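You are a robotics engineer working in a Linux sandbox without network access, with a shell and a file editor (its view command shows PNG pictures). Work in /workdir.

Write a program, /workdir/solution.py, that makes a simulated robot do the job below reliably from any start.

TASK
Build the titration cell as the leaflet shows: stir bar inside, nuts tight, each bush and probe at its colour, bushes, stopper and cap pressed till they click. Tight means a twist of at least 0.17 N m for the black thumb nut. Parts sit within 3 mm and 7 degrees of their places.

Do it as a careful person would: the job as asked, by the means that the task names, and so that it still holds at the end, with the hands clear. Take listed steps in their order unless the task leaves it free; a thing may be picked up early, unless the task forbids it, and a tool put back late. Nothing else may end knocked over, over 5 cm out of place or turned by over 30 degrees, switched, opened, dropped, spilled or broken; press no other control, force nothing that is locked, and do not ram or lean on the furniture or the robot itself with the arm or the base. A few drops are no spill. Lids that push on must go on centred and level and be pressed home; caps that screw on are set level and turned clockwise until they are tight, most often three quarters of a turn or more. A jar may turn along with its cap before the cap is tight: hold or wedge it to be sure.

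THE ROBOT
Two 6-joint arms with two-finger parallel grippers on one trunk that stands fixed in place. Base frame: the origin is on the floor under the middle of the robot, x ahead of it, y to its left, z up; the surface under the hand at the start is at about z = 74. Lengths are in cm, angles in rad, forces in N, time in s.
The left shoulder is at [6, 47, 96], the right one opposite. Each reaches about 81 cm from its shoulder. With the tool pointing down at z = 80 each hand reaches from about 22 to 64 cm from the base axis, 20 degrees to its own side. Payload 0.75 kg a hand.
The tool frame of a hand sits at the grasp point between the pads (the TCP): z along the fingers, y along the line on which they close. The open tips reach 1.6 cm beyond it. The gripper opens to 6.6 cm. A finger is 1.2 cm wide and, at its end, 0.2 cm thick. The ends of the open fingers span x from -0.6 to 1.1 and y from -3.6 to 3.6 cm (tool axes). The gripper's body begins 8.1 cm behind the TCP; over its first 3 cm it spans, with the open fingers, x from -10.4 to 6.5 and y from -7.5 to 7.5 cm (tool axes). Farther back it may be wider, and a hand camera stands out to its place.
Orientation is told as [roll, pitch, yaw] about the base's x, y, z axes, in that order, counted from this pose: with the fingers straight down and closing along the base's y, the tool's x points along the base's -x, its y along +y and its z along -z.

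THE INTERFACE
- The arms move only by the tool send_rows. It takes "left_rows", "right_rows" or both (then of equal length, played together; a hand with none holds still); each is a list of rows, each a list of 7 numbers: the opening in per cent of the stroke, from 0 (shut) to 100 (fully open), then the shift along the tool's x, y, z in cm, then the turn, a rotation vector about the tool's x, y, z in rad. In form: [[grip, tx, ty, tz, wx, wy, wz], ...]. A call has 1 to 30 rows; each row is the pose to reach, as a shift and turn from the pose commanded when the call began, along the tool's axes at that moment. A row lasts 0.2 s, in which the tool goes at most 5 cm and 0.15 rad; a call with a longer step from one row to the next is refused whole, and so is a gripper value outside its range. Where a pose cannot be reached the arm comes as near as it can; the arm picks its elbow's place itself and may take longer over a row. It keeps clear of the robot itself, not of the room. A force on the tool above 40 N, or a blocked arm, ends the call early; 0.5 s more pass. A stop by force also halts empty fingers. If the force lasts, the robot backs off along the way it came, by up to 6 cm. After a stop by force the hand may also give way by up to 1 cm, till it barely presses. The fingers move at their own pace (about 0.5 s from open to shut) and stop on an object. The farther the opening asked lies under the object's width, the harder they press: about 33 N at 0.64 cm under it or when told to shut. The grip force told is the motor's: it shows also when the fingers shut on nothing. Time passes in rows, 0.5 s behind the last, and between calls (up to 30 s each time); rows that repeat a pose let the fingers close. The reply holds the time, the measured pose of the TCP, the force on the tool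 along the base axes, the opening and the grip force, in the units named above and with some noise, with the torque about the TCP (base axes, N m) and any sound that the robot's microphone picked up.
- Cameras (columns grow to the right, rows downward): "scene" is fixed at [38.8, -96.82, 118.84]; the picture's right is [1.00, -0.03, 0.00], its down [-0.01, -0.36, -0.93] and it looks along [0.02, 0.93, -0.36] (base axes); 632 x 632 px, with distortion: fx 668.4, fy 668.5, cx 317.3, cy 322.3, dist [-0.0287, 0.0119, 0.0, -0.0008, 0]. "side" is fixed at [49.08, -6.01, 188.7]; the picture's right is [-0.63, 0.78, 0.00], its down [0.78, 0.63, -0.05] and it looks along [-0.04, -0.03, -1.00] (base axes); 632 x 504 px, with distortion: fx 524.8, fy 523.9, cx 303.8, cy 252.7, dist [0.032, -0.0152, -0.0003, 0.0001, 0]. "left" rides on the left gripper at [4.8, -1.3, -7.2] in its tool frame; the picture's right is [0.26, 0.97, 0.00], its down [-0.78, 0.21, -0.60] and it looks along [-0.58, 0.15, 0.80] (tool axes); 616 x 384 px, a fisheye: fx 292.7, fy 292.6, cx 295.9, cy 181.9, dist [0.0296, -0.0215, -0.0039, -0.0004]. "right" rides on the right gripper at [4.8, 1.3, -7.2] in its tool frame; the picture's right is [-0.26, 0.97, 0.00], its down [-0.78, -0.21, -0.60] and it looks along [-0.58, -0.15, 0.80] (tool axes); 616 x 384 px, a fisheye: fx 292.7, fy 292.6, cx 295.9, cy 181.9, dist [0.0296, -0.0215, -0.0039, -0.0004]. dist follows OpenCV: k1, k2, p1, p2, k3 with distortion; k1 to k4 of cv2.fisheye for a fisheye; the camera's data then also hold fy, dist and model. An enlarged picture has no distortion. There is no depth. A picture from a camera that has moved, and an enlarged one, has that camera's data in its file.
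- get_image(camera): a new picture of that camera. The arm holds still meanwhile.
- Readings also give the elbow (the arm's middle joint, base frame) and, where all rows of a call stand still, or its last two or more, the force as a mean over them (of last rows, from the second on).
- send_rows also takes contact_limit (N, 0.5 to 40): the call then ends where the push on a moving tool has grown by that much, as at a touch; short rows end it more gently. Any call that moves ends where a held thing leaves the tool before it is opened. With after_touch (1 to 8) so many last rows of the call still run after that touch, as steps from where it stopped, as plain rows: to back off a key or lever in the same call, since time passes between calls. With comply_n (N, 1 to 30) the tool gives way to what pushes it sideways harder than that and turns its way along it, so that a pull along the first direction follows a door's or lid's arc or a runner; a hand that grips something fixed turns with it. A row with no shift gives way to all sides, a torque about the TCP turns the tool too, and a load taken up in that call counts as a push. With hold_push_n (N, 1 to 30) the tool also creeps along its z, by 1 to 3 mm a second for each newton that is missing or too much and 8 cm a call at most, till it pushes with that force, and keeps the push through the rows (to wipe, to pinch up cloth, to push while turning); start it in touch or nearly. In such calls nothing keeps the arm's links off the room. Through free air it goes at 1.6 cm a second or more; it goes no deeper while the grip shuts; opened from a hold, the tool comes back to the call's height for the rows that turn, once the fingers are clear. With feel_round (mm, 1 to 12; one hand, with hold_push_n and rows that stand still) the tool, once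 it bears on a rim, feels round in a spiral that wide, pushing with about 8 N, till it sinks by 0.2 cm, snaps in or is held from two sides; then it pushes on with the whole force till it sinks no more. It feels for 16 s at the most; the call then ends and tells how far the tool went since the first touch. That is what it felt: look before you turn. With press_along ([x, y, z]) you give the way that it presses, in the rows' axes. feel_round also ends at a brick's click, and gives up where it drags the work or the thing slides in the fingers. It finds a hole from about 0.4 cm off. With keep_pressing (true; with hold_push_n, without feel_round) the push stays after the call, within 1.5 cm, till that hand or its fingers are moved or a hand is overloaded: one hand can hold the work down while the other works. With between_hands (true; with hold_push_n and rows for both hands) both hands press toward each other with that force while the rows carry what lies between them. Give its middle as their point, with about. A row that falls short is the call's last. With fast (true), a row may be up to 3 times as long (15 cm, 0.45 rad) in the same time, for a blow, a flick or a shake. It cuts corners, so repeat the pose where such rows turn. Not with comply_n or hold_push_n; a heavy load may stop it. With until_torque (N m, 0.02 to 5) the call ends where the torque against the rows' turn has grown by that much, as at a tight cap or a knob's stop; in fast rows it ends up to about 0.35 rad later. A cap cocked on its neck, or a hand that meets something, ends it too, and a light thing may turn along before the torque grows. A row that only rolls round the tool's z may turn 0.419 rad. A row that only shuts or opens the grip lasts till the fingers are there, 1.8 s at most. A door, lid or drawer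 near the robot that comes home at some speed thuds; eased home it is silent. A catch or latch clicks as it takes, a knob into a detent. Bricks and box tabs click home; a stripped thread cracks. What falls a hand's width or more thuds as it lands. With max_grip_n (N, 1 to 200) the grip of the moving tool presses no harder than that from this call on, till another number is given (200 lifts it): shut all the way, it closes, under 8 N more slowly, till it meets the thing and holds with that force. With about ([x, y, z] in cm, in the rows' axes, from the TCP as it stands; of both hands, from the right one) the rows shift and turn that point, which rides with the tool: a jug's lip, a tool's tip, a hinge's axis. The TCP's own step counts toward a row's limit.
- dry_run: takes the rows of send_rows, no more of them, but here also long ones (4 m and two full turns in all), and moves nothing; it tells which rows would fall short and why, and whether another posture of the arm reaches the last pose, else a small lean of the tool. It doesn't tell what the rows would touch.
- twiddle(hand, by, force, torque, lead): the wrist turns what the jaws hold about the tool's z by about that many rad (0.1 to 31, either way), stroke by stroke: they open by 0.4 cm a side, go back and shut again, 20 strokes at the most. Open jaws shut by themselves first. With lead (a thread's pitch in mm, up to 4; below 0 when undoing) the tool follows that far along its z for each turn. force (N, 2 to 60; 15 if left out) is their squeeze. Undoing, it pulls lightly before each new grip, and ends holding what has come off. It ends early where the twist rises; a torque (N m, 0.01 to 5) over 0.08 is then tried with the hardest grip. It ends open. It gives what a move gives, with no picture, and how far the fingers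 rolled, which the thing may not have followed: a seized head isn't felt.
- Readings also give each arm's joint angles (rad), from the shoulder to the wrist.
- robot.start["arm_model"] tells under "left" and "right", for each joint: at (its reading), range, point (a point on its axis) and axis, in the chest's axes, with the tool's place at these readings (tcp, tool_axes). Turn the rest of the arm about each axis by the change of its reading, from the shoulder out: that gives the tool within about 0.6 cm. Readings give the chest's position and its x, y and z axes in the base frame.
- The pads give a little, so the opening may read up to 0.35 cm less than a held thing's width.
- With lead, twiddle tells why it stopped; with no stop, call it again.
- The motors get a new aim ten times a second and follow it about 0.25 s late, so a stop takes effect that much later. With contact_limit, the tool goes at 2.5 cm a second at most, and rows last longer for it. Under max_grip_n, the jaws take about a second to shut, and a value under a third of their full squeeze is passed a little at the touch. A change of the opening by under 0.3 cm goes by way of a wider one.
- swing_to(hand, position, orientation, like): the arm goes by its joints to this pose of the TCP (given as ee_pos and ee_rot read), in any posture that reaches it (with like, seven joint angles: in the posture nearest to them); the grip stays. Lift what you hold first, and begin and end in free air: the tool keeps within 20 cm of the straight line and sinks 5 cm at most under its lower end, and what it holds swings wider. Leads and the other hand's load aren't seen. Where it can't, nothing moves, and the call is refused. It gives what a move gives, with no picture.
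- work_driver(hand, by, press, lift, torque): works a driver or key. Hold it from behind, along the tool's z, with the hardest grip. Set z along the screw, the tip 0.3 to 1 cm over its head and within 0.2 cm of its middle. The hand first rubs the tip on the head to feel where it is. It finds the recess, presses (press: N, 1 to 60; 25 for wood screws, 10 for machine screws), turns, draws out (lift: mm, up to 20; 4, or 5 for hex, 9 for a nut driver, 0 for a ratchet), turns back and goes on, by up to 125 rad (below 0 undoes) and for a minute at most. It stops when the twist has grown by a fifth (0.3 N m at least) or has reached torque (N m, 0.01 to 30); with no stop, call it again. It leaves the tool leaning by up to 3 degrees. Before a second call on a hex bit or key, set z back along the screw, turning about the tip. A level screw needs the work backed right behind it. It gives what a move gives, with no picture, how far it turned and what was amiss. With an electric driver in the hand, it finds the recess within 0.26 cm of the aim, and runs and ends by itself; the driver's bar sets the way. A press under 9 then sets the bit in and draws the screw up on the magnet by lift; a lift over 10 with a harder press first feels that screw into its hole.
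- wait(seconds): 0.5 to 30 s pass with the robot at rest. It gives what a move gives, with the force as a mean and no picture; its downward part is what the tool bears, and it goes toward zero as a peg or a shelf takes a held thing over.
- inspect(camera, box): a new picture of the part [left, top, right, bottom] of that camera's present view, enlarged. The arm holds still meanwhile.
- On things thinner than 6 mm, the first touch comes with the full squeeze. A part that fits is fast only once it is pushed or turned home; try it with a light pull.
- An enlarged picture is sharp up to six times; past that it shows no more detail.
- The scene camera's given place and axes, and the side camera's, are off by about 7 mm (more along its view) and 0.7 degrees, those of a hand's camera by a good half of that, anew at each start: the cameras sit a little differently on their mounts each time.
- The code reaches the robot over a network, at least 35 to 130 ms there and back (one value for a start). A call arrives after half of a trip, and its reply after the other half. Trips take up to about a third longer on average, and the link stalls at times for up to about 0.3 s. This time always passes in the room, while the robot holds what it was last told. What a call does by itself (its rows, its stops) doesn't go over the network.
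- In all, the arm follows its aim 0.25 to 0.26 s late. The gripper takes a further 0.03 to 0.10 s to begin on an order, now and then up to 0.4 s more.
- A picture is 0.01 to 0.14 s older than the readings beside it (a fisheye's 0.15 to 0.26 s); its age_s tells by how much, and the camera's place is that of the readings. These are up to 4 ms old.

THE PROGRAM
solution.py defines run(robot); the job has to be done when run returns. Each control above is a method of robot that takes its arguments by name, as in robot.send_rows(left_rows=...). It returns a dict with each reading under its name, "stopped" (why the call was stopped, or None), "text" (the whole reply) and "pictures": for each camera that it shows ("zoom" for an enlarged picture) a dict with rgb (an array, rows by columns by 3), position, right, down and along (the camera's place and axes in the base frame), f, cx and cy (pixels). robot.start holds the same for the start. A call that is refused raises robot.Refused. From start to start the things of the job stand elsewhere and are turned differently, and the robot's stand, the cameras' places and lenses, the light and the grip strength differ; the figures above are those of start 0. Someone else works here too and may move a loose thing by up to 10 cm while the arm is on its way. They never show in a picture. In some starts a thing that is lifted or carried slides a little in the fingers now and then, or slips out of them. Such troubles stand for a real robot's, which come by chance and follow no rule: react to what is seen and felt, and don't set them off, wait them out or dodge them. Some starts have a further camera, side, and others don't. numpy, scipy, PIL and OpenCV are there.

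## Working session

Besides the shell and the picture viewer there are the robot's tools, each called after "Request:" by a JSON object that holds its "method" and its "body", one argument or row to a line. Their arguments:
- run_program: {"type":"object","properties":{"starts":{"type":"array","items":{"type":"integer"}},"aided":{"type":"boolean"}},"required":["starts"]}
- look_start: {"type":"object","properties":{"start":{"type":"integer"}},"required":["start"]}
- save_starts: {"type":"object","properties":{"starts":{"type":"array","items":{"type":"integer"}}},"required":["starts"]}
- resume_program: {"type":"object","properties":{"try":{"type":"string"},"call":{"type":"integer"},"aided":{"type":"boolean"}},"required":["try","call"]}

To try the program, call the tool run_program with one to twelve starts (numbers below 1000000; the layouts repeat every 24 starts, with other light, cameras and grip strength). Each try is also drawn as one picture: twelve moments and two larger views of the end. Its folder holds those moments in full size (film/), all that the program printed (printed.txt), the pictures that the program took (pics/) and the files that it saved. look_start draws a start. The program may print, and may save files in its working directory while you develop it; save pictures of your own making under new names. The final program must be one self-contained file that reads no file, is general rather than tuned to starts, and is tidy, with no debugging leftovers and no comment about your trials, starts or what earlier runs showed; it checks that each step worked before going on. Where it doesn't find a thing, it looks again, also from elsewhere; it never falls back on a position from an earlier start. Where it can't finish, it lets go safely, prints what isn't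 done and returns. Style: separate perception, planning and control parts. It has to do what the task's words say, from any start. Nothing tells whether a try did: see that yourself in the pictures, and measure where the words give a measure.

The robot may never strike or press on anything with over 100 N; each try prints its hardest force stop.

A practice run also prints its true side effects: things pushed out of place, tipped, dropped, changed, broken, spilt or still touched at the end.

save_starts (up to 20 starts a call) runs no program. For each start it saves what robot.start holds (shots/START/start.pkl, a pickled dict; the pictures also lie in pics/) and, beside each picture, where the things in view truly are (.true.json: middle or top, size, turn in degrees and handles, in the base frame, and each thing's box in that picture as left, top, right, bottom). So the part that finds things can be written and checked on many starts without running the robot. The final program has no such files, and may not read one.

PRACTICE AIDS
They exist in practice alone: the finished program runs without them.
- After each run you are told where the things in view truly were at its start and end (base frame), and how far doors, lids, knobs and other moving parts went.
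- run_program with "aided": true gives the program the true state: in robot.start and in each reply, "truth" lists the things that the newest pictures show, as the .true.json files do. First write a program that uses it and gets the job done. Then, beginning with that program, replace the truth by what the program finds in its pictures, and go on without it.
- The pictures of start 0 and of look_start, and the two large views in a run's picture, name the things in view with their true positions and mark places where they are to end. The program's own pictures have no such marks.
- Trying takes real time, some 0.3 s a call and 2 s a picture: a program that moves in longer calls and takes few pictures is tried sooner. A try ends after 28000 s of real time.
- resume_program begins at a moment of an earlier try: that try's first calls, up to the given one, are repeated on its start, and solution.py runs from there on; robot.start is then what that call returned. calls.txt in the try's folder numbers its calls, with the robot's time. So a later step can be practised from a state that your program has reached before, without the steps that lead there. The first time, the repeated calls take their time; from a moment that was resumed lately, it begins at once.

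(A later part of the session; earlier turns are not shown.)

```bash
cd /workdir; cat src/e_perception.py
```

```text
# ======================================================================================
# Perception: calibrating the arms, finding the things and gauging what is held
# ======================================================================================

GAUGED, SEEN, SURE = 0.5, 0.55, 0.8     # shares of a thing's edges that must show
CELL_SEEN = 0.35
MAP_PITCH = 0.4
SHIFTS, TILTS = np.eye(6)[:3], np.eye(6)[2:5]
SLIDES = np.eye(6)[[0, 2, 4]]           # how a part can move between the pads, in tool axes


class World:
    """The things on the table; a pose of None means that a thing has not been found."""

    def __init__(self):
        self.cell = Body("cell", CELL)
        self.steps = parts_list(self.cell)
        self.parts = [part for step in self.steps for part in step]
        self.fixtures = []
        self.ground = None      # a solid over that part of the table which is known to be there

    @property
    def bodies(self):
        return [body for body in (self.cell, *self.parts, *self.fixtures) if body.pose is not None]

    @property
    def shelves(self):
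        """The level faces over the table on which a part may come to lie: middle and half size."""
        cell = self.cell.pose
        return [(cell(UP * VESSEL_FLOOR), (VESSEL_RADIUS,) * 2), (cell(UP * PLATE_TOP), (6.5, 9.5)),
                *((part.pose(UP * LID_TOP), (9.0, 9.0)) for part in self.parts if part.kind is LID and part.pose),
                *((body.pose.p * [1, 1, 0] + UP * body.top, (body.shape.hull.radius,) * 2) for body in self.fixtures)]


class Calibration:
    """Learns how the joints and hand cameras truly sit, from pictures of the fingers and cell."""

    OFFSET_SPREAD = np.array([0.015, 0.015, 0.015, 0.04, 0.04, 0.04])
    JOINT_NOISE = np.array([0.002, 0.002, 0.003, 0.006, 0.006, 0.006])
    MOUNT_SPREAD = spread(0.45, 0.006)
    CELL_FREEDOM = [0, 1, 5]

    def __init__(self, arms, cell):
        self.arms, self.cell = arms, cell
        self.samples = {}
        self.mounts = {arm: (arm.mount, np.diag(self.MOUNT_SPREAD) ** 2) for arm in arms}

    def fit_mount(self, arm, views):
        """Fits the open fingers to the median of the pictures, in which the background fades."""
        view = views[0].at(arm.told_mount)
        view.rgb = np.percentile([v.rgb for v in views], 60, axis=0).astype(np.uint8)
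        view.blurs, view.rig, view.others = {}, [], []
        fingers = Body("fingers", finger_shape(STROKE), Pose())
        camera = Unknown(view, self.MOUNT_SPREAD)
        shifts = grid(*[span(1.2, 0.12)] * 3, [0], [0], [0])
        view.pose = view.pose.nudged(-best_move([view], [fingers], [], shifts, ORIGIN, 0.12)[0])
        fit([view], [fingers], [], [camera], 0.2)
        if support([view], [fingers], []) > SEEN:
            arm.mount = view.pose
            self.mounts[arm] = view.pose, 4 * camera.covariance

    def add(self, view, angle):
        """Locates a camera, which may be turned by an angle, by the cell in its picture."""
        located = placed(view).at(view.pose)
        if not in_sight(located, [self.cell], [], 120):
            return
        aim_camera(located, [self.cell], [], angle)
        camera = Unknown(located, spread(2.0, 0.06))
        for reach in (1.0, 0.4):
            fit([located], [self.cell], [], [camera], reach)
        if support([located], [self.cell], [], 100) > SEEN:
            self.samples[view] = self.cell.pose.inverse() @ located.pose, 4 * camera.covariance
            self.solve()

    def solve(self):
        count = 12 * len(self.arms) + len(self.CELL_FREEDOM)
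        for _ in range(4):
            blocks = [self.sample_rows(view, count) for view in self.samples]
            blocks += [self.prior_rows(arm, count) for arm in self.arms]
            blocks.append((0.1 * np.eye(count)[-3:], np.zeros(3)))
            step = np.linalg.lstsq(*(np.concatenate(column) for column in zip(*blocks)), rcond=None)[0]
            for arm, change in zip(self.arms, step[:-3].reshape(-1, 12)):
                arm.offsets, arm.mount = arm.offsets + change[:6], arm.mount.nudged(change[6:])
            self.cell.pose = self.cell.pose.nudged(np.eye(6)[:, self.CELL_FREEDOM] @ step[-3:])

    def sample_rows(self, view, count):
        arm, (relative, covariance) = view.arm, self.samples[view]
        q = view.reading + arm.offsets
        expected, measured = arm.camera_at(view.reading), self.cell.pose @ relative
        jacobian = arm.linkage.jacobian(q, expected.p)
        rows, first = np.zeros((6, count)), 12 * self.arms.index(arm)
        rows[:, first:first + 12] = np.c_[jacobian, np.kron(np.eye(2), arm.linkage.tool(q).R)]
        rows[:, -3:] = -lever(measured.p - self.cell.pose.p)[:, self.CELL_FREEDOM]
        root = whitener(covariance + (jacobian * self.JOINT_NOISE ** 2) @ jacobian.T)
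        miss = root @ expected.twist_to(measured)
        root = root / np.sqrt(1 + miss @ miss / 25)
        return root @ rows, root @ expected.twist_to(measured)

    def prior_rows(self, arm, count):
        mount, covariance = self.mounts[arm]
        root = np.diag(np.r_[1 / self.OFFSET_SPREAD, np.zeros(6)])
        root[6:, 6:] = whitener(covariance)
        rows = np.eye(count)[12 * self.arms.index(arm):][:12]
        return root @ rows, root @ np.r_[-arm.offsets, arm.mount.twist_to(mount)]

    def learn(self, arm, views):
        self.fit_mount(arm, views)
        for view in views * 2:
            if view not in self.samples:
                self.add(view, 0.04 if self.count(arm) > 1 else 0.13)

    def count(self, arm):
        return sum(view.arm is arm for view in self.samples)


def placed(view):
    """Puts a hand camera's view, and the fingers in it, where the calibration now has them."""
    view.pose = view.arm.camera_at(view.reading)
    view.rig = [fingers.at(view.arm.mount.inverse()) for fingers in view.rig]
    return view


def whitener(covariance):
    return np.linalg.inv(np.linalg.cholesky(covariance))


class ColourMap:
    """A level sheet at a height over a face: at each point, the share of the views that see a colour."""

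    def __init__(self, views, covers, middle, half, height):
        self.axes, self.floor = [middle[k] + span(half[k], MAP_PITCH) for k in (0, 1)], middle[2]
        size = [len(axis) for axis in self.axes]
        points = at_height(grid(*self.axes), self.floor + height)
        seen, votes = np.zeros(len(points)), {}
        for view in views:
            weight = np.minimum(view.scale(points), 12.0) ** 2 * view.shows(points, covers)
            columns, rows = view.project(points[weight > 0]).round().astype(int).T
            seen += weight
            for colour, mask in view.masks.items():
                votes.setdefault(colour, np.zeros(len(points)))[weight > 0] += \
                    weight[weight > 0] * mask[rows, columns]
        self.shares = {colour: (vote / (seen + 15.0)).reshape(size) for colour, vote in votes.items()}

    def patches(self, colour, footprint, yaws, most):
        """Where, and how turned, patches of a colour with this outline lie: (merit, place, yaw)."""
        half = int(np.abs(footprint).max() * 1.42 / MAP_PITCH) + 4
        cells = grid(*[np.arange(-half, half + 1) * MAP_PITCH] * 2)
        planes = ConvexHull(footprint).equations
        merits = []
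        for yaw in yaws:
            outside = (cells @ rot_z(yaw)[:2, :2] @ planes[:, :2].T + planes[:, 2]).max(1)
            inner, ring = outside < 0.05, np.abs(outside - 1.0) < 0.6
            kernel = (inner / inner.sum() - ring / ring.sum()).reshape(2 * half + 1, -1)
            merits.append(cv2.filter2D(self.shares[colour], -1, kernel))
        merit, turn = np.max(merits, 0), np.argmax(merits, 0)
        peaks = np.argwhere((merit >= cv2.dilate(merit, np.ones((9, 9)))) & (merit > 0.08))
        found = [(merit[i, j], np.array([self.axes[0][i], self.axes[1][j], self.floor]), yaws[turn[i, j]])
                 for i, j in peaks]
        return sorted(found, key=lambda patch: -patch[0])[:most]


class Sight:
    """Takes pictures and keeps the world up to date with them."""

    def __init__(self, link, arms, world):
        self.link, self.arms, self.world = link, arms, world
        self.calibration = Calibration(arms, world.cell)
        self.lenses = {arm: View(link.start["pictures"][arm.side]) for arm in arms}

    def take_scene(self):
        return View(self.link("get_image", camera="scene")["pictures"]["scene"])

    def take(self, arm):
        return self.hand_view(arm, self.link("get_image", camera=arm.side)["pictures"][arm.side])

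    def zoom(self, arm, point, radius):
        """An enlarged picture of what lies within a radius of a point."""
        lens = self.lenses[arm].at(arm.camera)
        half = np.clip(radius * lens.scale(point), 32, lens.size[1] / 2 - 1)
        middle = np.clip(lens.project(point), half, lens.size - 1 - half)
        box = [int(round(edge)) for edge in (*(middle - half), *(middle + half))]
        return self.hand_view(arm, self.link("inspect", camera=arm.side, box=box)["pictures"]["zoom"])

    def hand_view(self, arm, picture):
        view = View(picture)
        view.arm, view.reading, view.pose = arm, arm.reading, arm.camera
        view.rig = [arm.bodies()[0].at(arm.mount.inverse())]
        view.others = arm.other.bodies()
        return view

    def find_cell(self, view, tilt):
        """Locates the cell in a view that may be off by tilt; False if it does not show."""
        def guess(seen, pose, half):
            shifts = grid(span(half, 0.5), span(half, 0.5), [0], [0], [0], span(0.3, 0.15))
            twist, score = best_move([seen], [cell.at(pose)], [], shifts, pose.p, 0.5)
            return score, pose.nudged(twist)

        def refine(pose, farther):
            line = cell.at(pose).middle - view.pose.p
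            shift = unit(line * [1, 1, 0]) * farther
            seen = view.at(view.pose.turned(rot_between(line, line + shift), view.pose.p))
            body = cell.at(guess(seen, pose.shifted(shift), 1.5)[1])
            unknowns = [Unknown(body, spread((9.0, 9.0, 1e-3), (1e-4, 1e-4, 0.2))),
                        Unknown(seen, spread(0.7, tilt), prior=view.pose)]
            for reach in (1.0, 0.4):
                fit([seen], [body], [], unknowns, reach)
            return support([seen], [body], [], 150), body.pose

        cell = self.world.cell
        guesses = [guess(view, Pose([x, y, TABLE]), 4.0)
                   for x, y in grid(np.arange(34, 75, 8), np.arange(-28, 29, 8))]
        guesses.sort(key=lambda scored: -scored[0])
        share, pose = max((refine(pose, farther) for _, pose in guesses[:5] for farther in (-5, 0, 5)),
                          key=lambda scored: scored[0])
        debug("say", "cell", round(share, 2), pose.p)
        cell.pose = pose if share > CELL_SEEN else None
        return share > CELL_SEEN

    def match(self, body, guesses, views, turn, covers):
        """Fits a body on the table from the best of some poses; gives its support and pose."""
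        middle = body.at(guesses[0])
        top = middle.middle * [1, 1, 0] + UP * (middle.top - 0.5)
        covers = [cover for cover in covers if cover.name != body.name]
        views = sorted(views, key=lambda view: -view.scale(top))
        views = list(itertools.islice((v for v in views if v.shows(top[None], covers)[0]), 4))
        if not views:
            return 0.0, guesses[0]
        twists = grid(span(1.2, 0.2), span(1.2, 0.2), [0], [0], [0], {-turn, 0.0, turn})
        trials = []
        for guess in guesses:
            twist, score = best_move(views, [body.at(guess)], covers, twists, top, 0.2)
            trials.append((score, guess.turned(rot_exp(twist[3:]), top).shifted(twist[:3])))
        body = body.at(max(trials, key=lambda trial: trial[0])[1])
        views = [view.at(view.pose) for view in views]
        unknowns = [Unknown(body, spread((1.0, 1.0, 1e-3), (1e-4, 1e-4, 2 * turn + 1e-4)))]
        fit(views, [body], covers, unknowns + [Unknown(v, spread(0.1, 1e-4)) for v in views], 0.3)
        return support(views, [body], covers, 30), body.pose

    def candidates(self, part, rest, sheet):
        """What may be a part in one of its ways to rest: (merit, poses, slack in yaw, covers)."""
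        kind = part.kind
        resting = kind.rests[rest].shifted(-kind.rests[rest](kind.mark) * [1, 1, 0])
        height = {"racked": RACK_TOP + 0.7, "upright": 1.0}.get(rest, 0.6)
        corners = resting(kind.shape.hull.corners)[:, :2]
        if kind is LID:
            yaws, headings, slack = np.arange(36) * np.pi / 18, [0.0, np.pi], 0.08
        elif kind is BAR:
            yaws, headings, slack = np.arange(12) * np.pi / 12, [0.0], 0.2
        else:
            corners, yaws = circle(kind.width / 2, 12), [0.0]
            headings, slack = [0.0], 0.35 * (kind.sides > 0)
            if rest == "lying":
                headings, slack = np.arange(8) * np.pi / 4, 0.26
        return [(merit, [Pose(at, rot_z(yaw + heading)) @ resting for heading in headings], slack,
                 [Body("socket", SOCKET, Pose(at))] if rest == "racked" else [])
                for merit, at, yaw in sheet(height).patches(kind.colour, corners, yaws, 5)]

    def matches(self, part, rests, views, sheet):
        """Where a part may be, resting in one of some ways: (support, merit of its colour, pose)."""
        world, found = self.world, []
        for rest in rests:
            for merit, guesses, slack, covers in self.candidates(part, rest, sheet):
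                mark = guesses[0](part.kind.mark)
                free = part.may_be_at(mark) and all(body.gaps(mark[None], 1.0)[0] > 0.0 for body in world.bodies)
                if free and all(share < SURE or merit > 0.7 * best for share, best, _ in found):
                    share, pose = self.match(part, guesses, views, slack, world.bodies + covers)
                    found += [(share, merit, pose)] * (share + 0.3 * merit > SEEN + 0.12)
        return found

    def sheets(self, views, middle, half):
        """Gives, for a height, the colour map over a level face."""
        return lru_cache(lambda height: ColourMap(views, self.world.bodies, middle, half, height))

    def search(self, parts, views, middle, half):
        """Looks for parts as they were laid out on the table, within half of a middle."""
        sheet = self.sheets(views, middle, half)
        for part in parts:
            found = self.matches(part, list(part.kind.rests)[:1], views, sheet)
            if found:
                part.pose = max(found, key=lambda match: match[0] + 0.3 * match[1])[2]

    def retrieve(self, part, views, place):
        """Looks for a lost part in its seat, on the table round a place and on what stands there."""
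        def likelihood(match):
            share, merit, pose = match
            return share + 0.3 * merit - (0.0 if last is None else 0.015 * flat_distance(pose.p, last))

        last, seated = part.last_seen, part.kind is not BAR and part.host.pose and part.home.raised(part.kind.thread)
        if seated and last is not None:
            share, pose = self.match(part, [seated], views, 0.0, self.world.bodies)
            if share > SURE and flat_distance(pose.p, seated.p) < 0.6:
                part.pose = seated
                return
        found = self.matches(part, part.kind.rests, views, self.sheets(views, place, (16.0, 16.0)))
        rests = [rest for rest in part.kind.rests if rest != "racked"]
        for middle, half in self.world.shelves:
            if flat_distance(middle, place) < 16.0:
                found += self.matches(part, rests, views, self.sheets(views, middle, half))
        debug("say", "  matches", [(round(s, 2), round(m, 2), p(part.kind.mark).round(1)) for s, m, p in found])
        if found:
            part.pose = max(found, key=likelihood)[2]

    def survey(self, views):
        """Finds the parts not yet found, and what else stands among them."""
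        world = self.world
        middle, half = world.cell.pose.p + [-5.0, -3.0, 0.0], (21.0, 42.0)
        missing = [part for part in world.parts if part.pose is None]
        probes = [part for part in world.parts if "racked" in part.kind.rests]
        self.search([part for part in missing if part in probes], views, middle, half)
        racked = [probe.pose.p[:2] for probe in probes if probe.pose is not None]
        world.fixtures = [rack_around(racked)] if racked else []
        missing.sort(key=lambda part: -part.kind.shape.hull.radius)
        self.search([part for part in missing if part not in probes], views, middle, half)
        block = Body("block", BLOCK)
        sheet = ColourMap(views, world.bodies, middle, half, 2.2)
        for _, at, yaw in sheet.patches("white", rectangle(2.0, 2.0), np.arange(6) * np.pi / 12, 3):
            share, block.pose = self.match(block, [Pose(at, rot_z(yaw))], views, 0.12, world.bodies)
            if share > SEEN:
                world.fixtures.append(block)
                break
        corners = np.vstack([body.pose(body.shape.hull.corners) for body in world.bodies])
        world.ground = slab(outline(corners[:, :2]), 0.0, 2 * TABLE)

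    def spot(self, arm, part):
        """Locates a loose part from close by; False if it is no longer where it was."""
        view = self.zoom(arm, part.middle, part.shape.hull.radius + 2.0)
        covers = [body for body in self.world.bodies if body is not part]
        turn = 0.1 if part.kind.sides or part.pose.tilt > 0.5 else 0.0
        share, pose = self.match(part, [part.pose], [view], turn, covers)
        if share > SEEN:
            body, tilt = part.at(pose), 0.015 if "racked" in part.kind.rests else 1e-4
            fit([view], [body], covers, [Unknown(body, spread((0.5, 0.5, 0.02), (tilt, tilt, turn + 1e-4)))], 0.1)
            part.pose = body.pose
        debug("spot", part.name, share, [view], [part], covers)
        return share > SEEN

    def landmarks(self, part):
        """The things by which the cameras are located when a part is brought to its seat."""
        cell = self.world.cell
        fitted = [other for other in self.world.parts if other.fitted and other.kind is not BAR]
        return [body for body in [cell] * (part.host is cell) + fitted if body is not part]

    def locate(self, view, landmarks, covers, slack):
        """Moves a view's pose to where the landmarks match; gives it as an unknown."""
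        camera = Unknown(view, spread(0.2, 0.008))
        if not in_sight(view, landmarks, covers):
            return camera
        for size in (slack * (0.35 + 0.025 * np.linalg.norm(landmarks[0].middle - view.pose.p)), 0.2):
            shifts = grid(span(size, size / 9), span(size, size / 9), span(0.4, 0.4)) @ view.pose.R.T
            twist, _ = best_move([view], landmarks, covers, np.c_[shifts, 0 * shifts], ORIGIN, size / 9)
            view.pose = view.pose.nudged(-twist)
        fit([view], landmarks, covers, [camera], 0.15)
        return camera

    def look_at_seat(self, arm, part, pose):
        """Enlarged pictures of a part at a pose over its seat, from its own arm and the other."""
        corners = np.vstack([pose(part.shape.hull.corners), part.home(part.shape.hull.corners[:1])])
        middle = (corners.min(0) + corners.max(0)) / 2
        radius = max(4.5, np.linalg.norm(corners - middle, axis=1).max() + 1.5)
        return [self.zoom(eye, middle, radius) for eye in (arm, arm.other)]

    def gauge(self, arm, part, slack=1.0):
        """Measures where a part, held or not, and an arm are to the part's seat.

        slack widens the search. Returns False if the part or the seat fails to show.
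        """
        held = arm.load is part
        body = part.at(arm.tool @ arm.hold if held else part.pose)
        own, _ = views = self.look_at_seat(arm, part, body.pose)
        debug("gauging", self, arm, part, views, slack)
        landmarks = self.landmarks(part)
        covers = [other for other in self.world.bodies if other is not part] + [body]
        cameras = [self.locate(view, landmarks, covers, slack) for view in views]
        if slack > 1.0 and in_sight(own, landmarks, covers) and support(views[1:], landmarks, covers) < GAUGED:
            views, cameras = views[:1], cameras[:1]
        if held:
            tool = own.pose @ arm.mount.inverse()
            body.pose = tool @ arm.hold
            for _ in range(2):
                sweep(views, body, covers, SLIDES @ np.kron(np.eye(2), tool.R.T), 0.9 * slack, tool(PAD))
            unknown = Unknown(body, spread(9.0, 1.0))
            ties = [(cameras[0], unknown, own.pose.inverse() @ body.pose, spread(0.3, 0.06))]
        else:
            sweep(views, body, covers, SHIFTS, 0.9 * slack, body.middle)
            unknown, ties = Unknown(body, spread(0.5, 0.05)), []
        for ways, size in ((SHIFTS, 0.25), (TILTS, 0.5), (SHIFTS, 0.15)):
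            sweep(views, body, covers, ways, size, body.pose(part.kind.mark))
        for reach in (0.3, 0.08):
            fit(views, [body, *landmarks], covers, [*cameras, unknown], reach, ties)
        shares = [support(views, [body], covers), support(views, landmarks, covers),
                  *(support([v], landmarks, covers) for v in views if in_sight(v, landmarks, covers))]
        debug("gauge", part.name, shares, views, [body, *landmarks], covers)
        if min(shares) < GAUGED:
            return slack == 1.0 and self.gauge(arm, part, 2.0)
        arm.bias, part.pose = own.pose @ arm.camera_at(own.reading).inverse(), body.pose
        if held:
            arm.hold = arm.tool.inverse() @ body.pose
        return True


def rack_around(places):
    middle, size, degrees = cv2.minAreaRect(np.array(places, np.float32))
    shape = Shape(solids=[slab(rectangle(size[0] / 2 + 2.0, size[1] / 2 + 2.0), 0.0, RACK_TOP)])
    return Body("rack", shape, Pose([*middle, TABLE], rot_z(np.radians(degrees))))
```

```bash
cd /workdir; cat src/h_job.py
```

```text
# ======================================================================================
# The job
# ======================================================================================

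ATTEMPTS = 10
MOVES = 12                  # how many carries and looks one attempt at a part may take
STANDOFF = 2.5              # how far the fingers rise off a part that they have fitted
# Forces in N, downward and outward: rising, and then rocking to free what jams.
PRESSING = [(0.5, 0), (3, 0), (6, 0), (6, -3), (6, 3), (6, -6), (6, 6), (10, 0), (10, -4), (10, 4)]
LIGHT_GRIP, FIRM_GRIP = 6.0, 28.0       # N; the fingers slip on a nut before its thread strips
TIGHT = 0.23                # N m, with room for the error of the reading
FIRM_STROKES = 6
TURNING_PLAY = 1.0


class Job:
    """Builds the cell, part by part."""

    def __init__(self, robot):
        self.link = Link(robot)
        self.arms = self.link.arms
        self.world = World()
        self.sight = Sight(self.link, self.arms, self.world)
        self.planner = Planner(self.arms, self.world)
        self.leg = None         # the leg last begun
        self.latches_due = 0    # the count of latches once the part at hand is fast
        self.undone = {part.name: "is not in place" for part in self.world.parts}

    def run(self):
        try:
            self.persist(self.explore)
            self.assemble()
        except Trouble as trouble:
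            print(f"Giving up: {trouble}")
        self.withdraw()
        for name, fault in self.undone.items():
            print(f"Not done: the {name} {fault}")

    def assemble(self):
        for step in self.world.steps:
            for part in self.planner.in_order(step):
                if part.fitted:
                    continue
                self.latches_due = self.link.latches + part.kind.clicks
                self.persist(self.fit, part)
                if part.kind.thread:
                    self.undone[part.name] = "is not tight"
                    self.persist(self.tighten, part)
                if self.link.latches < self.latches_due:
                    self.undone[part.name] = "was not heard to click"
                else:
                    del self.undone[part.name]
                debug("snap", self, part.name)

    def persist(self, action, *arguments):
        """Does an action, and takes it up again from where things stand after each trouble."""
        patience = ATTEMPTS
        while True:
            try:
                return action(*arguments)
            except Trouble as trouble:
                debug("say", "TROUBLE", trouble)
                self.take_stock()
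                patience -= ATTEMPTS / 2 if isinstance(trouble, Loss) else 1
                if patience <= 0:
                    raise

    def take_stock(self):
        """Lets things come to rest, and notes what the hands have lost."""
        self.link("wait", seconds=1.5)
        for arm in self.arms:
            if arm.load and not arm.holds(arm.load):
                arm.load.lose(arm.tool(PAD))
                arm.load = None
            elif not arm.load and arm.opening == 0.0:
                arm.open_to(arm.width + RELEASE_PLAY)

    def withdraw(self):
        """Puts back what a hand still holds, and takes both hands clear."""
        for arm in self.arms:
            try:
                if arm.load:
                    self.set_down(arm, self.leg.start.pose, self.leg.start.rise)
                if self.world.cell.pose:
                    self.stand_by(arm)
            except Trouble as trouble:
                print(f"The {arm.side} hand is not clear: {trouble}")

    # Getting about

    def cross(self, arm, goal):
        """Takes an arm, over all that stands in its way, to a posture; False if it finds no way."""
        for rise, over in self.planner.swings(arm, goal):
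            if np.abs(rise - arm.q).max() > 0.01:
                arm.track(arm.linkage.straight_way(arm.q, rise))
            if arm.swing(over):
                arm.track(arm.linkage.straight_way(arm.q, goal))
                return True
        return False

    def travel(self, arm, goal):
        """Takes an arm to a posture in free air; if need be, the other one makes way."""
        if not (self.cross(arm, goal)
                or self.cross(arm.other, self.planner.aside(arm.other)) and self.cross(arm, goal)):
            raise Trouble(f"the {arm.side} arm finds no way")

    def is_watching(self, arm):
        return np.linalg.norm(arm.tool.p - arm.linkage.tool(self.planner.watching(arm)).p) < 2.0

    def stand_by(self, arm):
        if not self.is_watching(arm):
            self.travel(arm, self.planner.watching(arm))

    def reach(self, arm, tool):
        """Takes an arm to a tool pose, once the other one looks on."""
        self.stand_by(arm.other)
        twist = np.abs(arm.tool.twist_to(tool))
        if arm.is_adrift or max(twist[:2]) > 1.5 or max(twist[3:]) > 0.2:
            self.travel(arm, arm.linkage.solve(tool.p, tool.R))
        elif twist[2] > 1.0:
            arm.glide(arm.tool.raised(tool.p[2] - arm.tool.p[2]))

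    # Looking

    def look_from(self, arm, postures):
        views = []
        for posture in postures:
            self.travel(arm, posture)
            if arm.opening < STROKE:
                arm.open_to(STROKE)
            views.append(self.sight.take(arm))
        return views

    def explore(self):
        """Finds the cell, calibrates both arms on it, and finds the parts."""
        self.find_cell()
        views = []
        for arm in self.arms:
            self.stand_by(arm.other)
            own = self.look_from(arm, self.planner.tour(arm))
            self.sight.calibration.learn(arm, own)
            if self.sight.calibration.count(arm) < 3:
                raise Trouble(f"the {arm.side} hand's camera does not show the cell")
            views += own
        debug("explored", self, views)
        self.sight.survey([placed(view) for view in views])
        debug("snap", self, "survey")
        for part in self.world.parts:
            if part.pose is None:
                self.find(part)

    def find_cell(self):
        if self.sight.find_cell(self.sight.take_scene(), 0.012):
            return
        for arm in self.arms:
            if self.sight.find_cell(self.look_from(arm, [self.planner.overview(arm)])[0], 0.05):
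                return
        raise Loss("the cell is nowhere to be seen")

    def find(self, part):
        """Looks for a part near where it last was, and then all over the table."""
        for place in self.planner.haunts(part):
            arm = min(self.arms, key=lambda arm: flat_distance(arm.linkage.shoulder, place))
            self.stand_by(arm.other)
            views = self.look_from(arm, self.planner.round_trip(arm, place))
            self.sight.retrieve(part, views, place)
            debug("found", self, part, views)
            if part.pose:
                return
        raise Loss(f"the {part.name} is nowhere to be seen")

    def gauge(self, arm, part):
        if not self.is_watching(arm.other):
            self.cross(arm.other, self.planner.watching(arm.other))
        if not self.sight.gauge(arm, part):
            if arm.load is not part and not part.fitted:
                part.lose(part.middle)
            raise Trouble(f"the {part.name} does not show at its seat")

    # Carrying

    def fit(self, part):
        """Brings a part to its own place, by way of other places if it has to."""
        for _ in range(MOVES):
            if any(arm.load for arm in self.arms):
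                self.deliver(self.leg)
            elif part.pose is None:
                self.find(part)
            elif not part.is_started:
                self.pick(part)
            elif part.kind is BAR or self.secure(self.leg):
                part.fitted = True
                return
        raise Trouble(f"the {part.name} gets no nearer to its place")

    def pick(self, part):
        legs = self.planner.route(part)
        if not legs:
            part.doubt()
            raise Trouble(f"there is no way to bring the {part.name} to its place")
        leg = self.leg = legs[0]
        arm = leg.arm
        debug("say", "leg", part.name, [(l.arm.side, round(np.degrees(np.pi - l.pick.tilt)), round(l.cost, 1)) for l in legs])
        self.reach(arm, leg.pick.raised(HOVER))
        arm.open_to(part.kind.width + PICK_PLAY)
        part.tried.append(leg.pick)
        if not self.sight.spot(arm, part):
            part.doubt()
            raise Trouble(f"the {part.name} is not where it was")
        self.grasp(arm, part, leg.hold)
        part.tried.pop()
        arm.glide(arm.tool.raised(leg.start.rise))

    def grasp(self, arm, part, hold):
        """Comes down on a part from over it, and takes it in a given hold."""
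        tool = part.pose @ hold.inverse()
        arm.glide(tool.raised(max(arm.tool.p[2] - tool.p[2] - 1.0, 1.0)), tool)
        arm.settle(tool, PAD, spread((0.13, 0.13, 0.15), 0.03))
        arm.shut()
        debug("grip", arm.width, hold.twist_to(arm.tool.inverse() @ part.pose))
        if not arm.holds(part):
            part.lose(part.middle)
            raise Trouble(f"the fingers missed the {part.name}")
        hold = arm.tool.inverse() @ part.pose
        arm.load, arm.hold = part, hold.shifted(-hold(part.kind.mark) * [0, 1, 0])

    def release(self, arm, rise):
        """Lets go of the load without pulling at it, and rises."""
        part = arm.load
        arm.press(arm.q, *PRESSING[0])
        part.pose, arm.load = arm.tool @ arm.hold, None
        arm.open_to(part.kind.width + RELEASE_PLAY)
        arm.glide(arm.tool.raised(rise))

    def set_down(self, arm, pose, rise, sink=0.2):
        part, tool = arm.load, pose @ arm.hold.inverse()
        self.reach(arm, tool.raised(rise))
        arm.glide(tool.raised(-sink), pace=1.0)
        self.release(arm, rise)
        part.pose = pose

    def deliver(self, leg):
        """Takes the load to the end of a leg, and lets go of it there."""
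        arm, part = leg.arm, leg.arm.load
        if not leg.end.is_last:
            self.set_down(arm, leg.goal, leg.end.rise)
        elif part.kind is BAR:
            self.set_down(arm, leg.goal, leg.end.rise, sink=0.0)
            part.lose(part.home.p)
        else:
            self.reach(arm, (leg.goal @ arm.hold.inverse()).raised(leg.end.rise))
            self.gauge(arm, part)
            self.enter(arm)
            self.push_home(arm)

    # Fitting

    def secure(self, leg):
        """Checks a part in its seat, and presses it anew till it is seen and heard to be home."""
        arm, part = leg.arm, leg.end.part
        self.reach(arm, (part.pose @ leg.hold.inverse()).raised(STANDOFF))
        for presses_left in reversed(range(4)):
            self.gauge(arm, part)
            debug("say", "  at", part.home_for(part.pose).twist_to(part.pose)[:5], part.is_down, self.link.latches - self.latches_due)
            if part.is_down and (self.link.latches >= self.latches_due or not presses_left):
                part.pose = part.pose if part.host is self.world.cell else part.home_for(part.pose)
                return True
            if not part.is_started:
                return False
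            if presses_left:
                arm.open_to(part.kind.width + RELEASE_PLAY)
                self.grasp(arm, part, leg.hold)
                self.push_home(arm)
        raise Trouble(f"the {part.name} does not go home")

    def enter(self, arm):
        """Starts the load into its seat; the shoulder alone takes it over the last of the way."""
        kind, tip = arm.load.kind, arm.hold.p
        mouth = arm.line_to(arm.over_seat(kind.entry), 9.0)[-1]
        lift = np.eye(6)[1] / arm.linkage.jacobian(mouth, arm.linkage.tool(mouth)(tip))[2, 1]
        poise = arm.bias @ arm.linkage.tool(mouth + 0.4 * lift)
        arm.glide(poise)
        arm.settle(poise, tip, spread((0.06, 0.06, 0.25), (0.02, 0.02, 0.008 if kind is LID else 0.1)), 6)
        down = arm.q - lift * (arm.height - kind.entry + 0.2)
        arm.track([(arm.q + down) / 2, down])
        debug("enter", self, arm)
        for depth in (0.8, 1.4):
            arm.glide(arm.over_seat(kind.entry - depth), pace=0.3)
            debug("enter", self, arm)
            if arm.height < kind.entry - 0.35:
                return
        raise Trouble(f"the {arm.load.name} does not go into its seat")

    def push_home(self, arm):
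        """Takes the load down its seat in stages, presses it till it is home, and lets go."""
        part, kind = arm.load, arm.load.kind
        for height in np.arange(kind.thread + 0.1, arm.height - 0.3, 1.6)[::-1]:
            arm.glide(arm.over_seat(height), pace=0.5)
            debug("enter", self, arm)
            if arm.height > height + 1.0:
                arm.glide(arm.over_seat(arm.height), pace=0.5)
                self.gauge(arm, part)
                if not part.is_started:
                    raise Trouble(f"the {part.name} has missed its seat")
                break
        else:
            seated = arm.line_to(arm.over_seat(kind.thread), 9.0)[-1]
            for force, outward in PRESSING:
                arm.press(seated, force, outward)
                debug("enter", self, arm)
                if self.link.latches >= self.latches_due and (
                        kind.clicks or arm.height < kind.thread + 0.1 or force > 5):
                    break
        self.release(arm, STANDOFF)

    def tighten(self, nut):
        """Runs a nut down its thread, wrenches it tight and checks that it is down."""
        arm, tools = self.planner.stroke(nut)
        self.reach(arm, tools[0].raised(STANDOFF + NUT.thread))
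        arm.open_to(NUT.width + TURNING_PLAY)
        self.gauge(arm, nut)
        height, nut.pose = max(nut.height_of(nut.pose), 0.0), nut.home
        self.run_down(arm, nut, tools, height)
        is_tight = self.wrench(arm, nut, tools[:len(tools) // 2 + 4][-8:])
        arm.glide(arm.tool.raised(STANDOFF))
        self.gauge(arm, nut)
        if not is_tight or nut.height_of(nut.pose) > NUT.thread / 2:
            raise Trouble(f"the {nut.name} is not tight")
        nut.pose = nut.home

    def run_down(self, arm, nut, tools, height):
        """Turns a nut from a height on its thread till it is snug; then the light grip slips."""
        gain = THREAD_PITCH * STROKE_STEP * (len(tools) - 1) / (2 * np.pi)
        arm.glide(tools[0].raised(height + 0.8))
        arm.settle(tools[0].raised(height), PAD, spread(0.15, 0.03))
        for left in np.arange(height, -0.06, -gain):
            stroke = [tool.raised(max(left, 0.0)) for tool in tools]
            self.take_nut(arm, nut, LIGHT_GRIP)
            arm.glide(*stroke[1:])
            arm.open_to(NUT.width + TURNING_PLAY)
            arm.glide(*stroke[-2::-1])

    def wrench(self, arm, nut, tools):
        """Turns a snug nut on in small steps; True once two of them have met the twist of a tight one.

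        What the joints' friction shows as twist is first read in the same steps with open fingers.
        """
        def twist_at(tool):
            arm.glide(tool)
            return arm.torque[2]

        (lead, start, *steps), twists = tools, []
        arm.glide(lead, start)
        friction = np.maximum([twist_at(tool) for tool in steps], 0.0)
        debug("say", "  friction", arm.side, friction)
        for _ in range(FIRM_STROKES):
            arm.glide(lead, start)
            self.take_nut(arm, nut, FIRM_GRIP)
            for tool, idle in zip(steps, friction):
                twists.append(twist_at(tool) - idle)
                is_tight = sum(twist > TIGHT for twist in twists) > 1
                if is_tight:
                    break
            arm.open_to(NUT.width + TURNING_PLAY)
            debug("say", "  twists", np.array(twists[-6:]))
            if is_tight:
                return True
        return False

    def take_nut(self, arm, nut, grip):
        arm.shut(grip)
        if not arm.holds(nut):
            raise Trouble(f"the fingers missed the {nut.name}")


def run(robot):
    Job(robot).run()
```

```bash
cd /workdir; cat src/g_control.py; ps aux | grep python | head
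```

```text
# ======================================================================================
# Control: moving an arm with soft, sticking joints
# ======================================================================================

# How far a joint's aim leads its angle while that falls and while it rises: a fixed part
# in rad, and a part for each N m of the arm's weight on the joint.
LEAD_FALLING = np.array([[-0.7, -2.8, -8.2, -4.8, -6.4, -5.0], [0, -4.6, -2.5, -19, 0, 0]]) * 1e-3
LEAD_RISING = np.array([[0.7, -2.0, 12.6, 4.8, 6.7, 5.0], [0, -0.5, -3.4, -19, -14, 0]]) * 1e-3
STIFFNESS = np.array([43.0, 250.0, 230.0, 20.0, 50.0, 10.0])     # N m per rad
LANDING_NOISE = np.array([1.5, 2.5, 3.0, 2.5, 2.5, 2.5]) * 1e-3
LEAST_STEP = 4e-4


class Trouble(Exception):
    """Something went wrong that the step at hand cannot mend by itself."""


class Refusal(Trouble):
    """The robot would not do what it was asked."""


class Loss(Trouble):
    """A thing is nowhere to be seen."""


class Link:
    """Passes calls to the robot, hands the readings to the arms and counts the clicks heard."""

    def __init__(self, robot):
        self.robot, self.start, self.latches = robot, robot.start, 0
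        self.arms = [Arm(self, "left"), Arm(self, "right")]
        self.arms[0].other, self.arms[1].other = self.arms[::-1]

    def __call__(self, control, **arguments):
        try:
            reply = getattr(self.robot, control)(**arguments)
        except self.robot.Refused as refusal:
            raise Refusal(str(refusal)) from refusal
        for arm in self.arms:
            if f"{arm.side}_ee_pos" in reply:
                arm.note(reply)
        heard = str(reply.get("heard"))
        self.latches += heard.count("snap") + heard.count("click") - heard.count("pop")
        return reply


class Arm:
    """One arm. reading and aim are the robot's joint angles, q the true ones."""

    def __init__(self, link, side):
        start = link.start
        self.link, self.side = link, side
        self.signs = np.array([-1, 1, 1, -1, 1, -1]) if side == "left" else np.ones(6)
        self.linkage = Linkage(np.add(start["chest position"], start["arm_model"][side]["point"][1]))
        self.offsets, self.bias = np.zeros(6), Pose()
        self.trim = np.zeros((2, 6))
        self.other, self.load, self.hold = None, None, None
        self.note(start)
        self.aim, self.opening = self.reading, STROKE
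        self.is_adrift = False      # after a stop, the aim is known only roughly till the next swing
        self.told_mount = self.linkage.tool(self.reading).inverse() @ View(start["pictures"][side]).told
        self.mount = self.told_mount

    def note(self, reply):
        def told(name):
            return np.array(reply[f"{self.side}_{name}"], float)

        tool = Pose(told("ee_pos"), Rotation.from_euler("xyz", told("ee_rot")).as_matrix() @ HAND_DOWN)
        angles = np.delete(told("joint angles"), 2) * self.signs
        self.reading = self.linkage.approach(angles, tool, ORIGIN, spread(0.01, 1e-3), 1e-3)
        self.width, self.torque = float(told("gripper_width")), told("wrist_torque")

    def holds(self, part):
        return abs(self.width + 0.1 - part.kind.width) < 0.4

    def take_up(self, reply, aim):
        """Checks the reply to a move toward an aim."""
        self.aim = aim
        if reply["stopped"]:
            self.aim, self.is_adrift = self.aim_for(self.q, np.zeros(6)), True
            raise Trouble(reply["stopped"])
        if self.load and not self.holds(self.load):
            raise Trouble(f"the {self.load.name} has slipped")

    @property
    def q(self):
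        return self.reading + self.offsets

    @property
    def tool(self):
        return self.bias @ self.linkage.tool(self.q)

    @property
    def camera(self):
        return self.tool @ self.mount

    @property
    def height(self):
        """How far the load is over its seat."""
        return self.load.height_of(self.tool @ self.hold)

    def over_seat(self, height):
        """The tool pose that holds the load a height over its seat."""
        home = self.load.home_for(self.tool @ self.hold)
        return home.shifted(home.axis * height) @ self.hold.inverse()

    def camera_at(self, reading):
        return self.linkage.tool(reading + self.offsets) @ self.mount

    def bodies(self):
        return [body.at(self.bias @ body.pose)
                for body in self.linkage.bodies(self.q, self.width, self.side)]

    def leads(self, q):
        """How far the aims lead the joints while these fall and while they rise."""
        load = np.array([np.ones(6), self.linkage.weight_torques(q)])
        return (np.array([LEAD_FALLING, LEAD_RISING]) * load).sum(1) + self.trim

    def aim_for(self, q, step):
        """The aim that brings each joint to q by a step, or leaves it at rest."""
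        falling, rising = self.leads(q)
        share = (1 + np.sign(step) * (np.abs(step) > LEAST_STEP)) / 2
        return q - self.offsets + falling + share * (rising - falling)

    def send(self, aims, **options):
        """Plays joint aims as rows."""
        rows, last = [], self.aim
        for aim in aims:
            twist = self.linkage.tool(last).twist_to(self.linkage.tool(aim))
            count = int(max(np.linalg.norm(twist[:3]) / 4.0, np.linalg.norm(twist[3:]) / 0.145)) + 1
            rows += list(np.linspace(last, aim, count + 1)[1:])
            last = aim
        for first in range(0, len(rows), 30):
            origin = self.linkage.tool(self.aim).inverse()
            steps = [origin @ self.linkage.tool(aim) for aim in rows[first:first + 30]]
            grip = 100 * self.opening / STROKE
            table = [[float(value) for value in (grip, *step.p, *rot_log(step.R))] for step in steps]
            reply = self.link("send_rows", **{f"{self.side}_rows": table}, **options)
            self.take_up(reply, rows[first:first + 30][-1])

    def track(self, path):
        """Follows true joint angles and comes to rest at the last."""
        aims = [self.aim_for(q, q - before) for before, q in zip([self.q, *path], path)]
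        self.send(aims + aims[-1:])

    def swing(self, q, splits=2):
        """Goes to true joint angles through free air, in parts if need be; False if refused."""
        aim = self.aim_for(q, q - self.q)
        tool = self.linkage.tool(aim)
        try:
            reply = self.link(
                "swing_to", hand=self.side, position=tool.p.tolist(),
                orientation=Rotation.from_matrix(tool.R @ HAND_DOWN).as_euler("xyz").tolist(),
                like=np.insert(aim * self.signs, 2, 0.0).tolist())
        except Refusal:
            return splits > 0 and all(self.swing(stop, splits - 1) for stop in ((self.q + q) / 2, q))
        self.bias, self.trim, self.is_adrift = Pose(), self.trim / 2, False
        self.take_up(reply, aim)
        return True

    def line_to(self, goal, pace, q=None):
        """Joint angles along a straight line to a tool pose, pace cm apart."""
        goal, path = self.bias.inverse() @ goal, [self.q if q is None else q]
        start = self.linkage.tool(path[0])
        twist = start.twist_to(goal)
        count = int(max(np.linalg.norm(twist[:3]) / pace, np.linalg.norm(twist[3:]) / 0.135)) + 1
        for share in np.arange(1, count + 1) / count:
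            tool = self.linkage.within_reach(start.toward(goal, share))
            path.append(self.linkage.approach(path[-1], tool, ORIGIN, spread(0.005, 0.002), 0.1))
        return path[1:]

    def glide(self, *goals, pace=2.0):
        path = []
        for goal in goals:
            path += self.line_to(goal, pace, path[-1] if path else None)
        self.track(path)

    def step_to(self, goal, point, tolerance):
        """The step of those joints that bring a point of the tool surest to its goal.

        Each joint that moves lands a little off, so the others are better left at rest.
        """
        at = self.tool @ Pose(point)
        miss = at.twist_to(goal @ Pose(point)) / tolerance
        jacobian = self.linkage.jacobian(self.q, self.bias.inverse()(at.p)) / tolerance[:, None]
        best = (np.inf, None)
        for moving in grid(*[(0, 1)] * 6)[1:]:
            columns = jacobian * moving
            step = np.linalg.solve(columns.T @ columns + np.eye(6) / 0.1 ** 2, columns.T @ miss)
            risk = ((columns @ step - miss) ** 2).sum() + ((columns * LANDING_NOISE) ** 2).sum()
            best = min(best, (risk, step), key=lambda option: option[0])
        return best[1], np.linalg.norm(miss)

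    def settle(self, goal, point, tolerance, tries=5):
        """Trims the tool, in free air, till a point of it is within a tolerance of its goal."""
        for _ in range(tries):
            step, miss = self.step_to(goal, point, np.array(tolerance))
            debug("settle", miss, (self.tool @ Pose(point)).twist_to(goal @ Pose(point)), step)
            if miss < 1.0:
                return
            target = self.q + step
            self.track([target])
            for sense, trim in zip((-1, 1), self.trim):
                trim += 0.5 * np.clip(target - self.q, -0.008, 0.008) * (sense * step > -LEAST_STEP)

    def press(self, q, force, outward=0.0):
        """Bears down and outward through the load with forces, in N, without leaving a posture."""
        jacobian = self.linkage.jacobian(q, self.linkage.tool(q)(self.hold.p))
        torques = rot_z(q[0]) @ [outward, 0.0, -force] @ jacobian[:3] / 100
        aim = self.aim_for(q, np.sign(torques)) + torques / STIFFNESS
        self.send([(self.aim + aim) / 2, aim, aim])

    def open_to(self, width):
        self.opening = min(width, STROKE)
        self.send([self.aim])

    def shut(self, force=200.0):
        self.opening = 0.0
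        self.send([self.aim], max_grip_n=force)
agent     5132  0.0  0.0   4320  2632 ?        S    21:04   0:00 grep python
```

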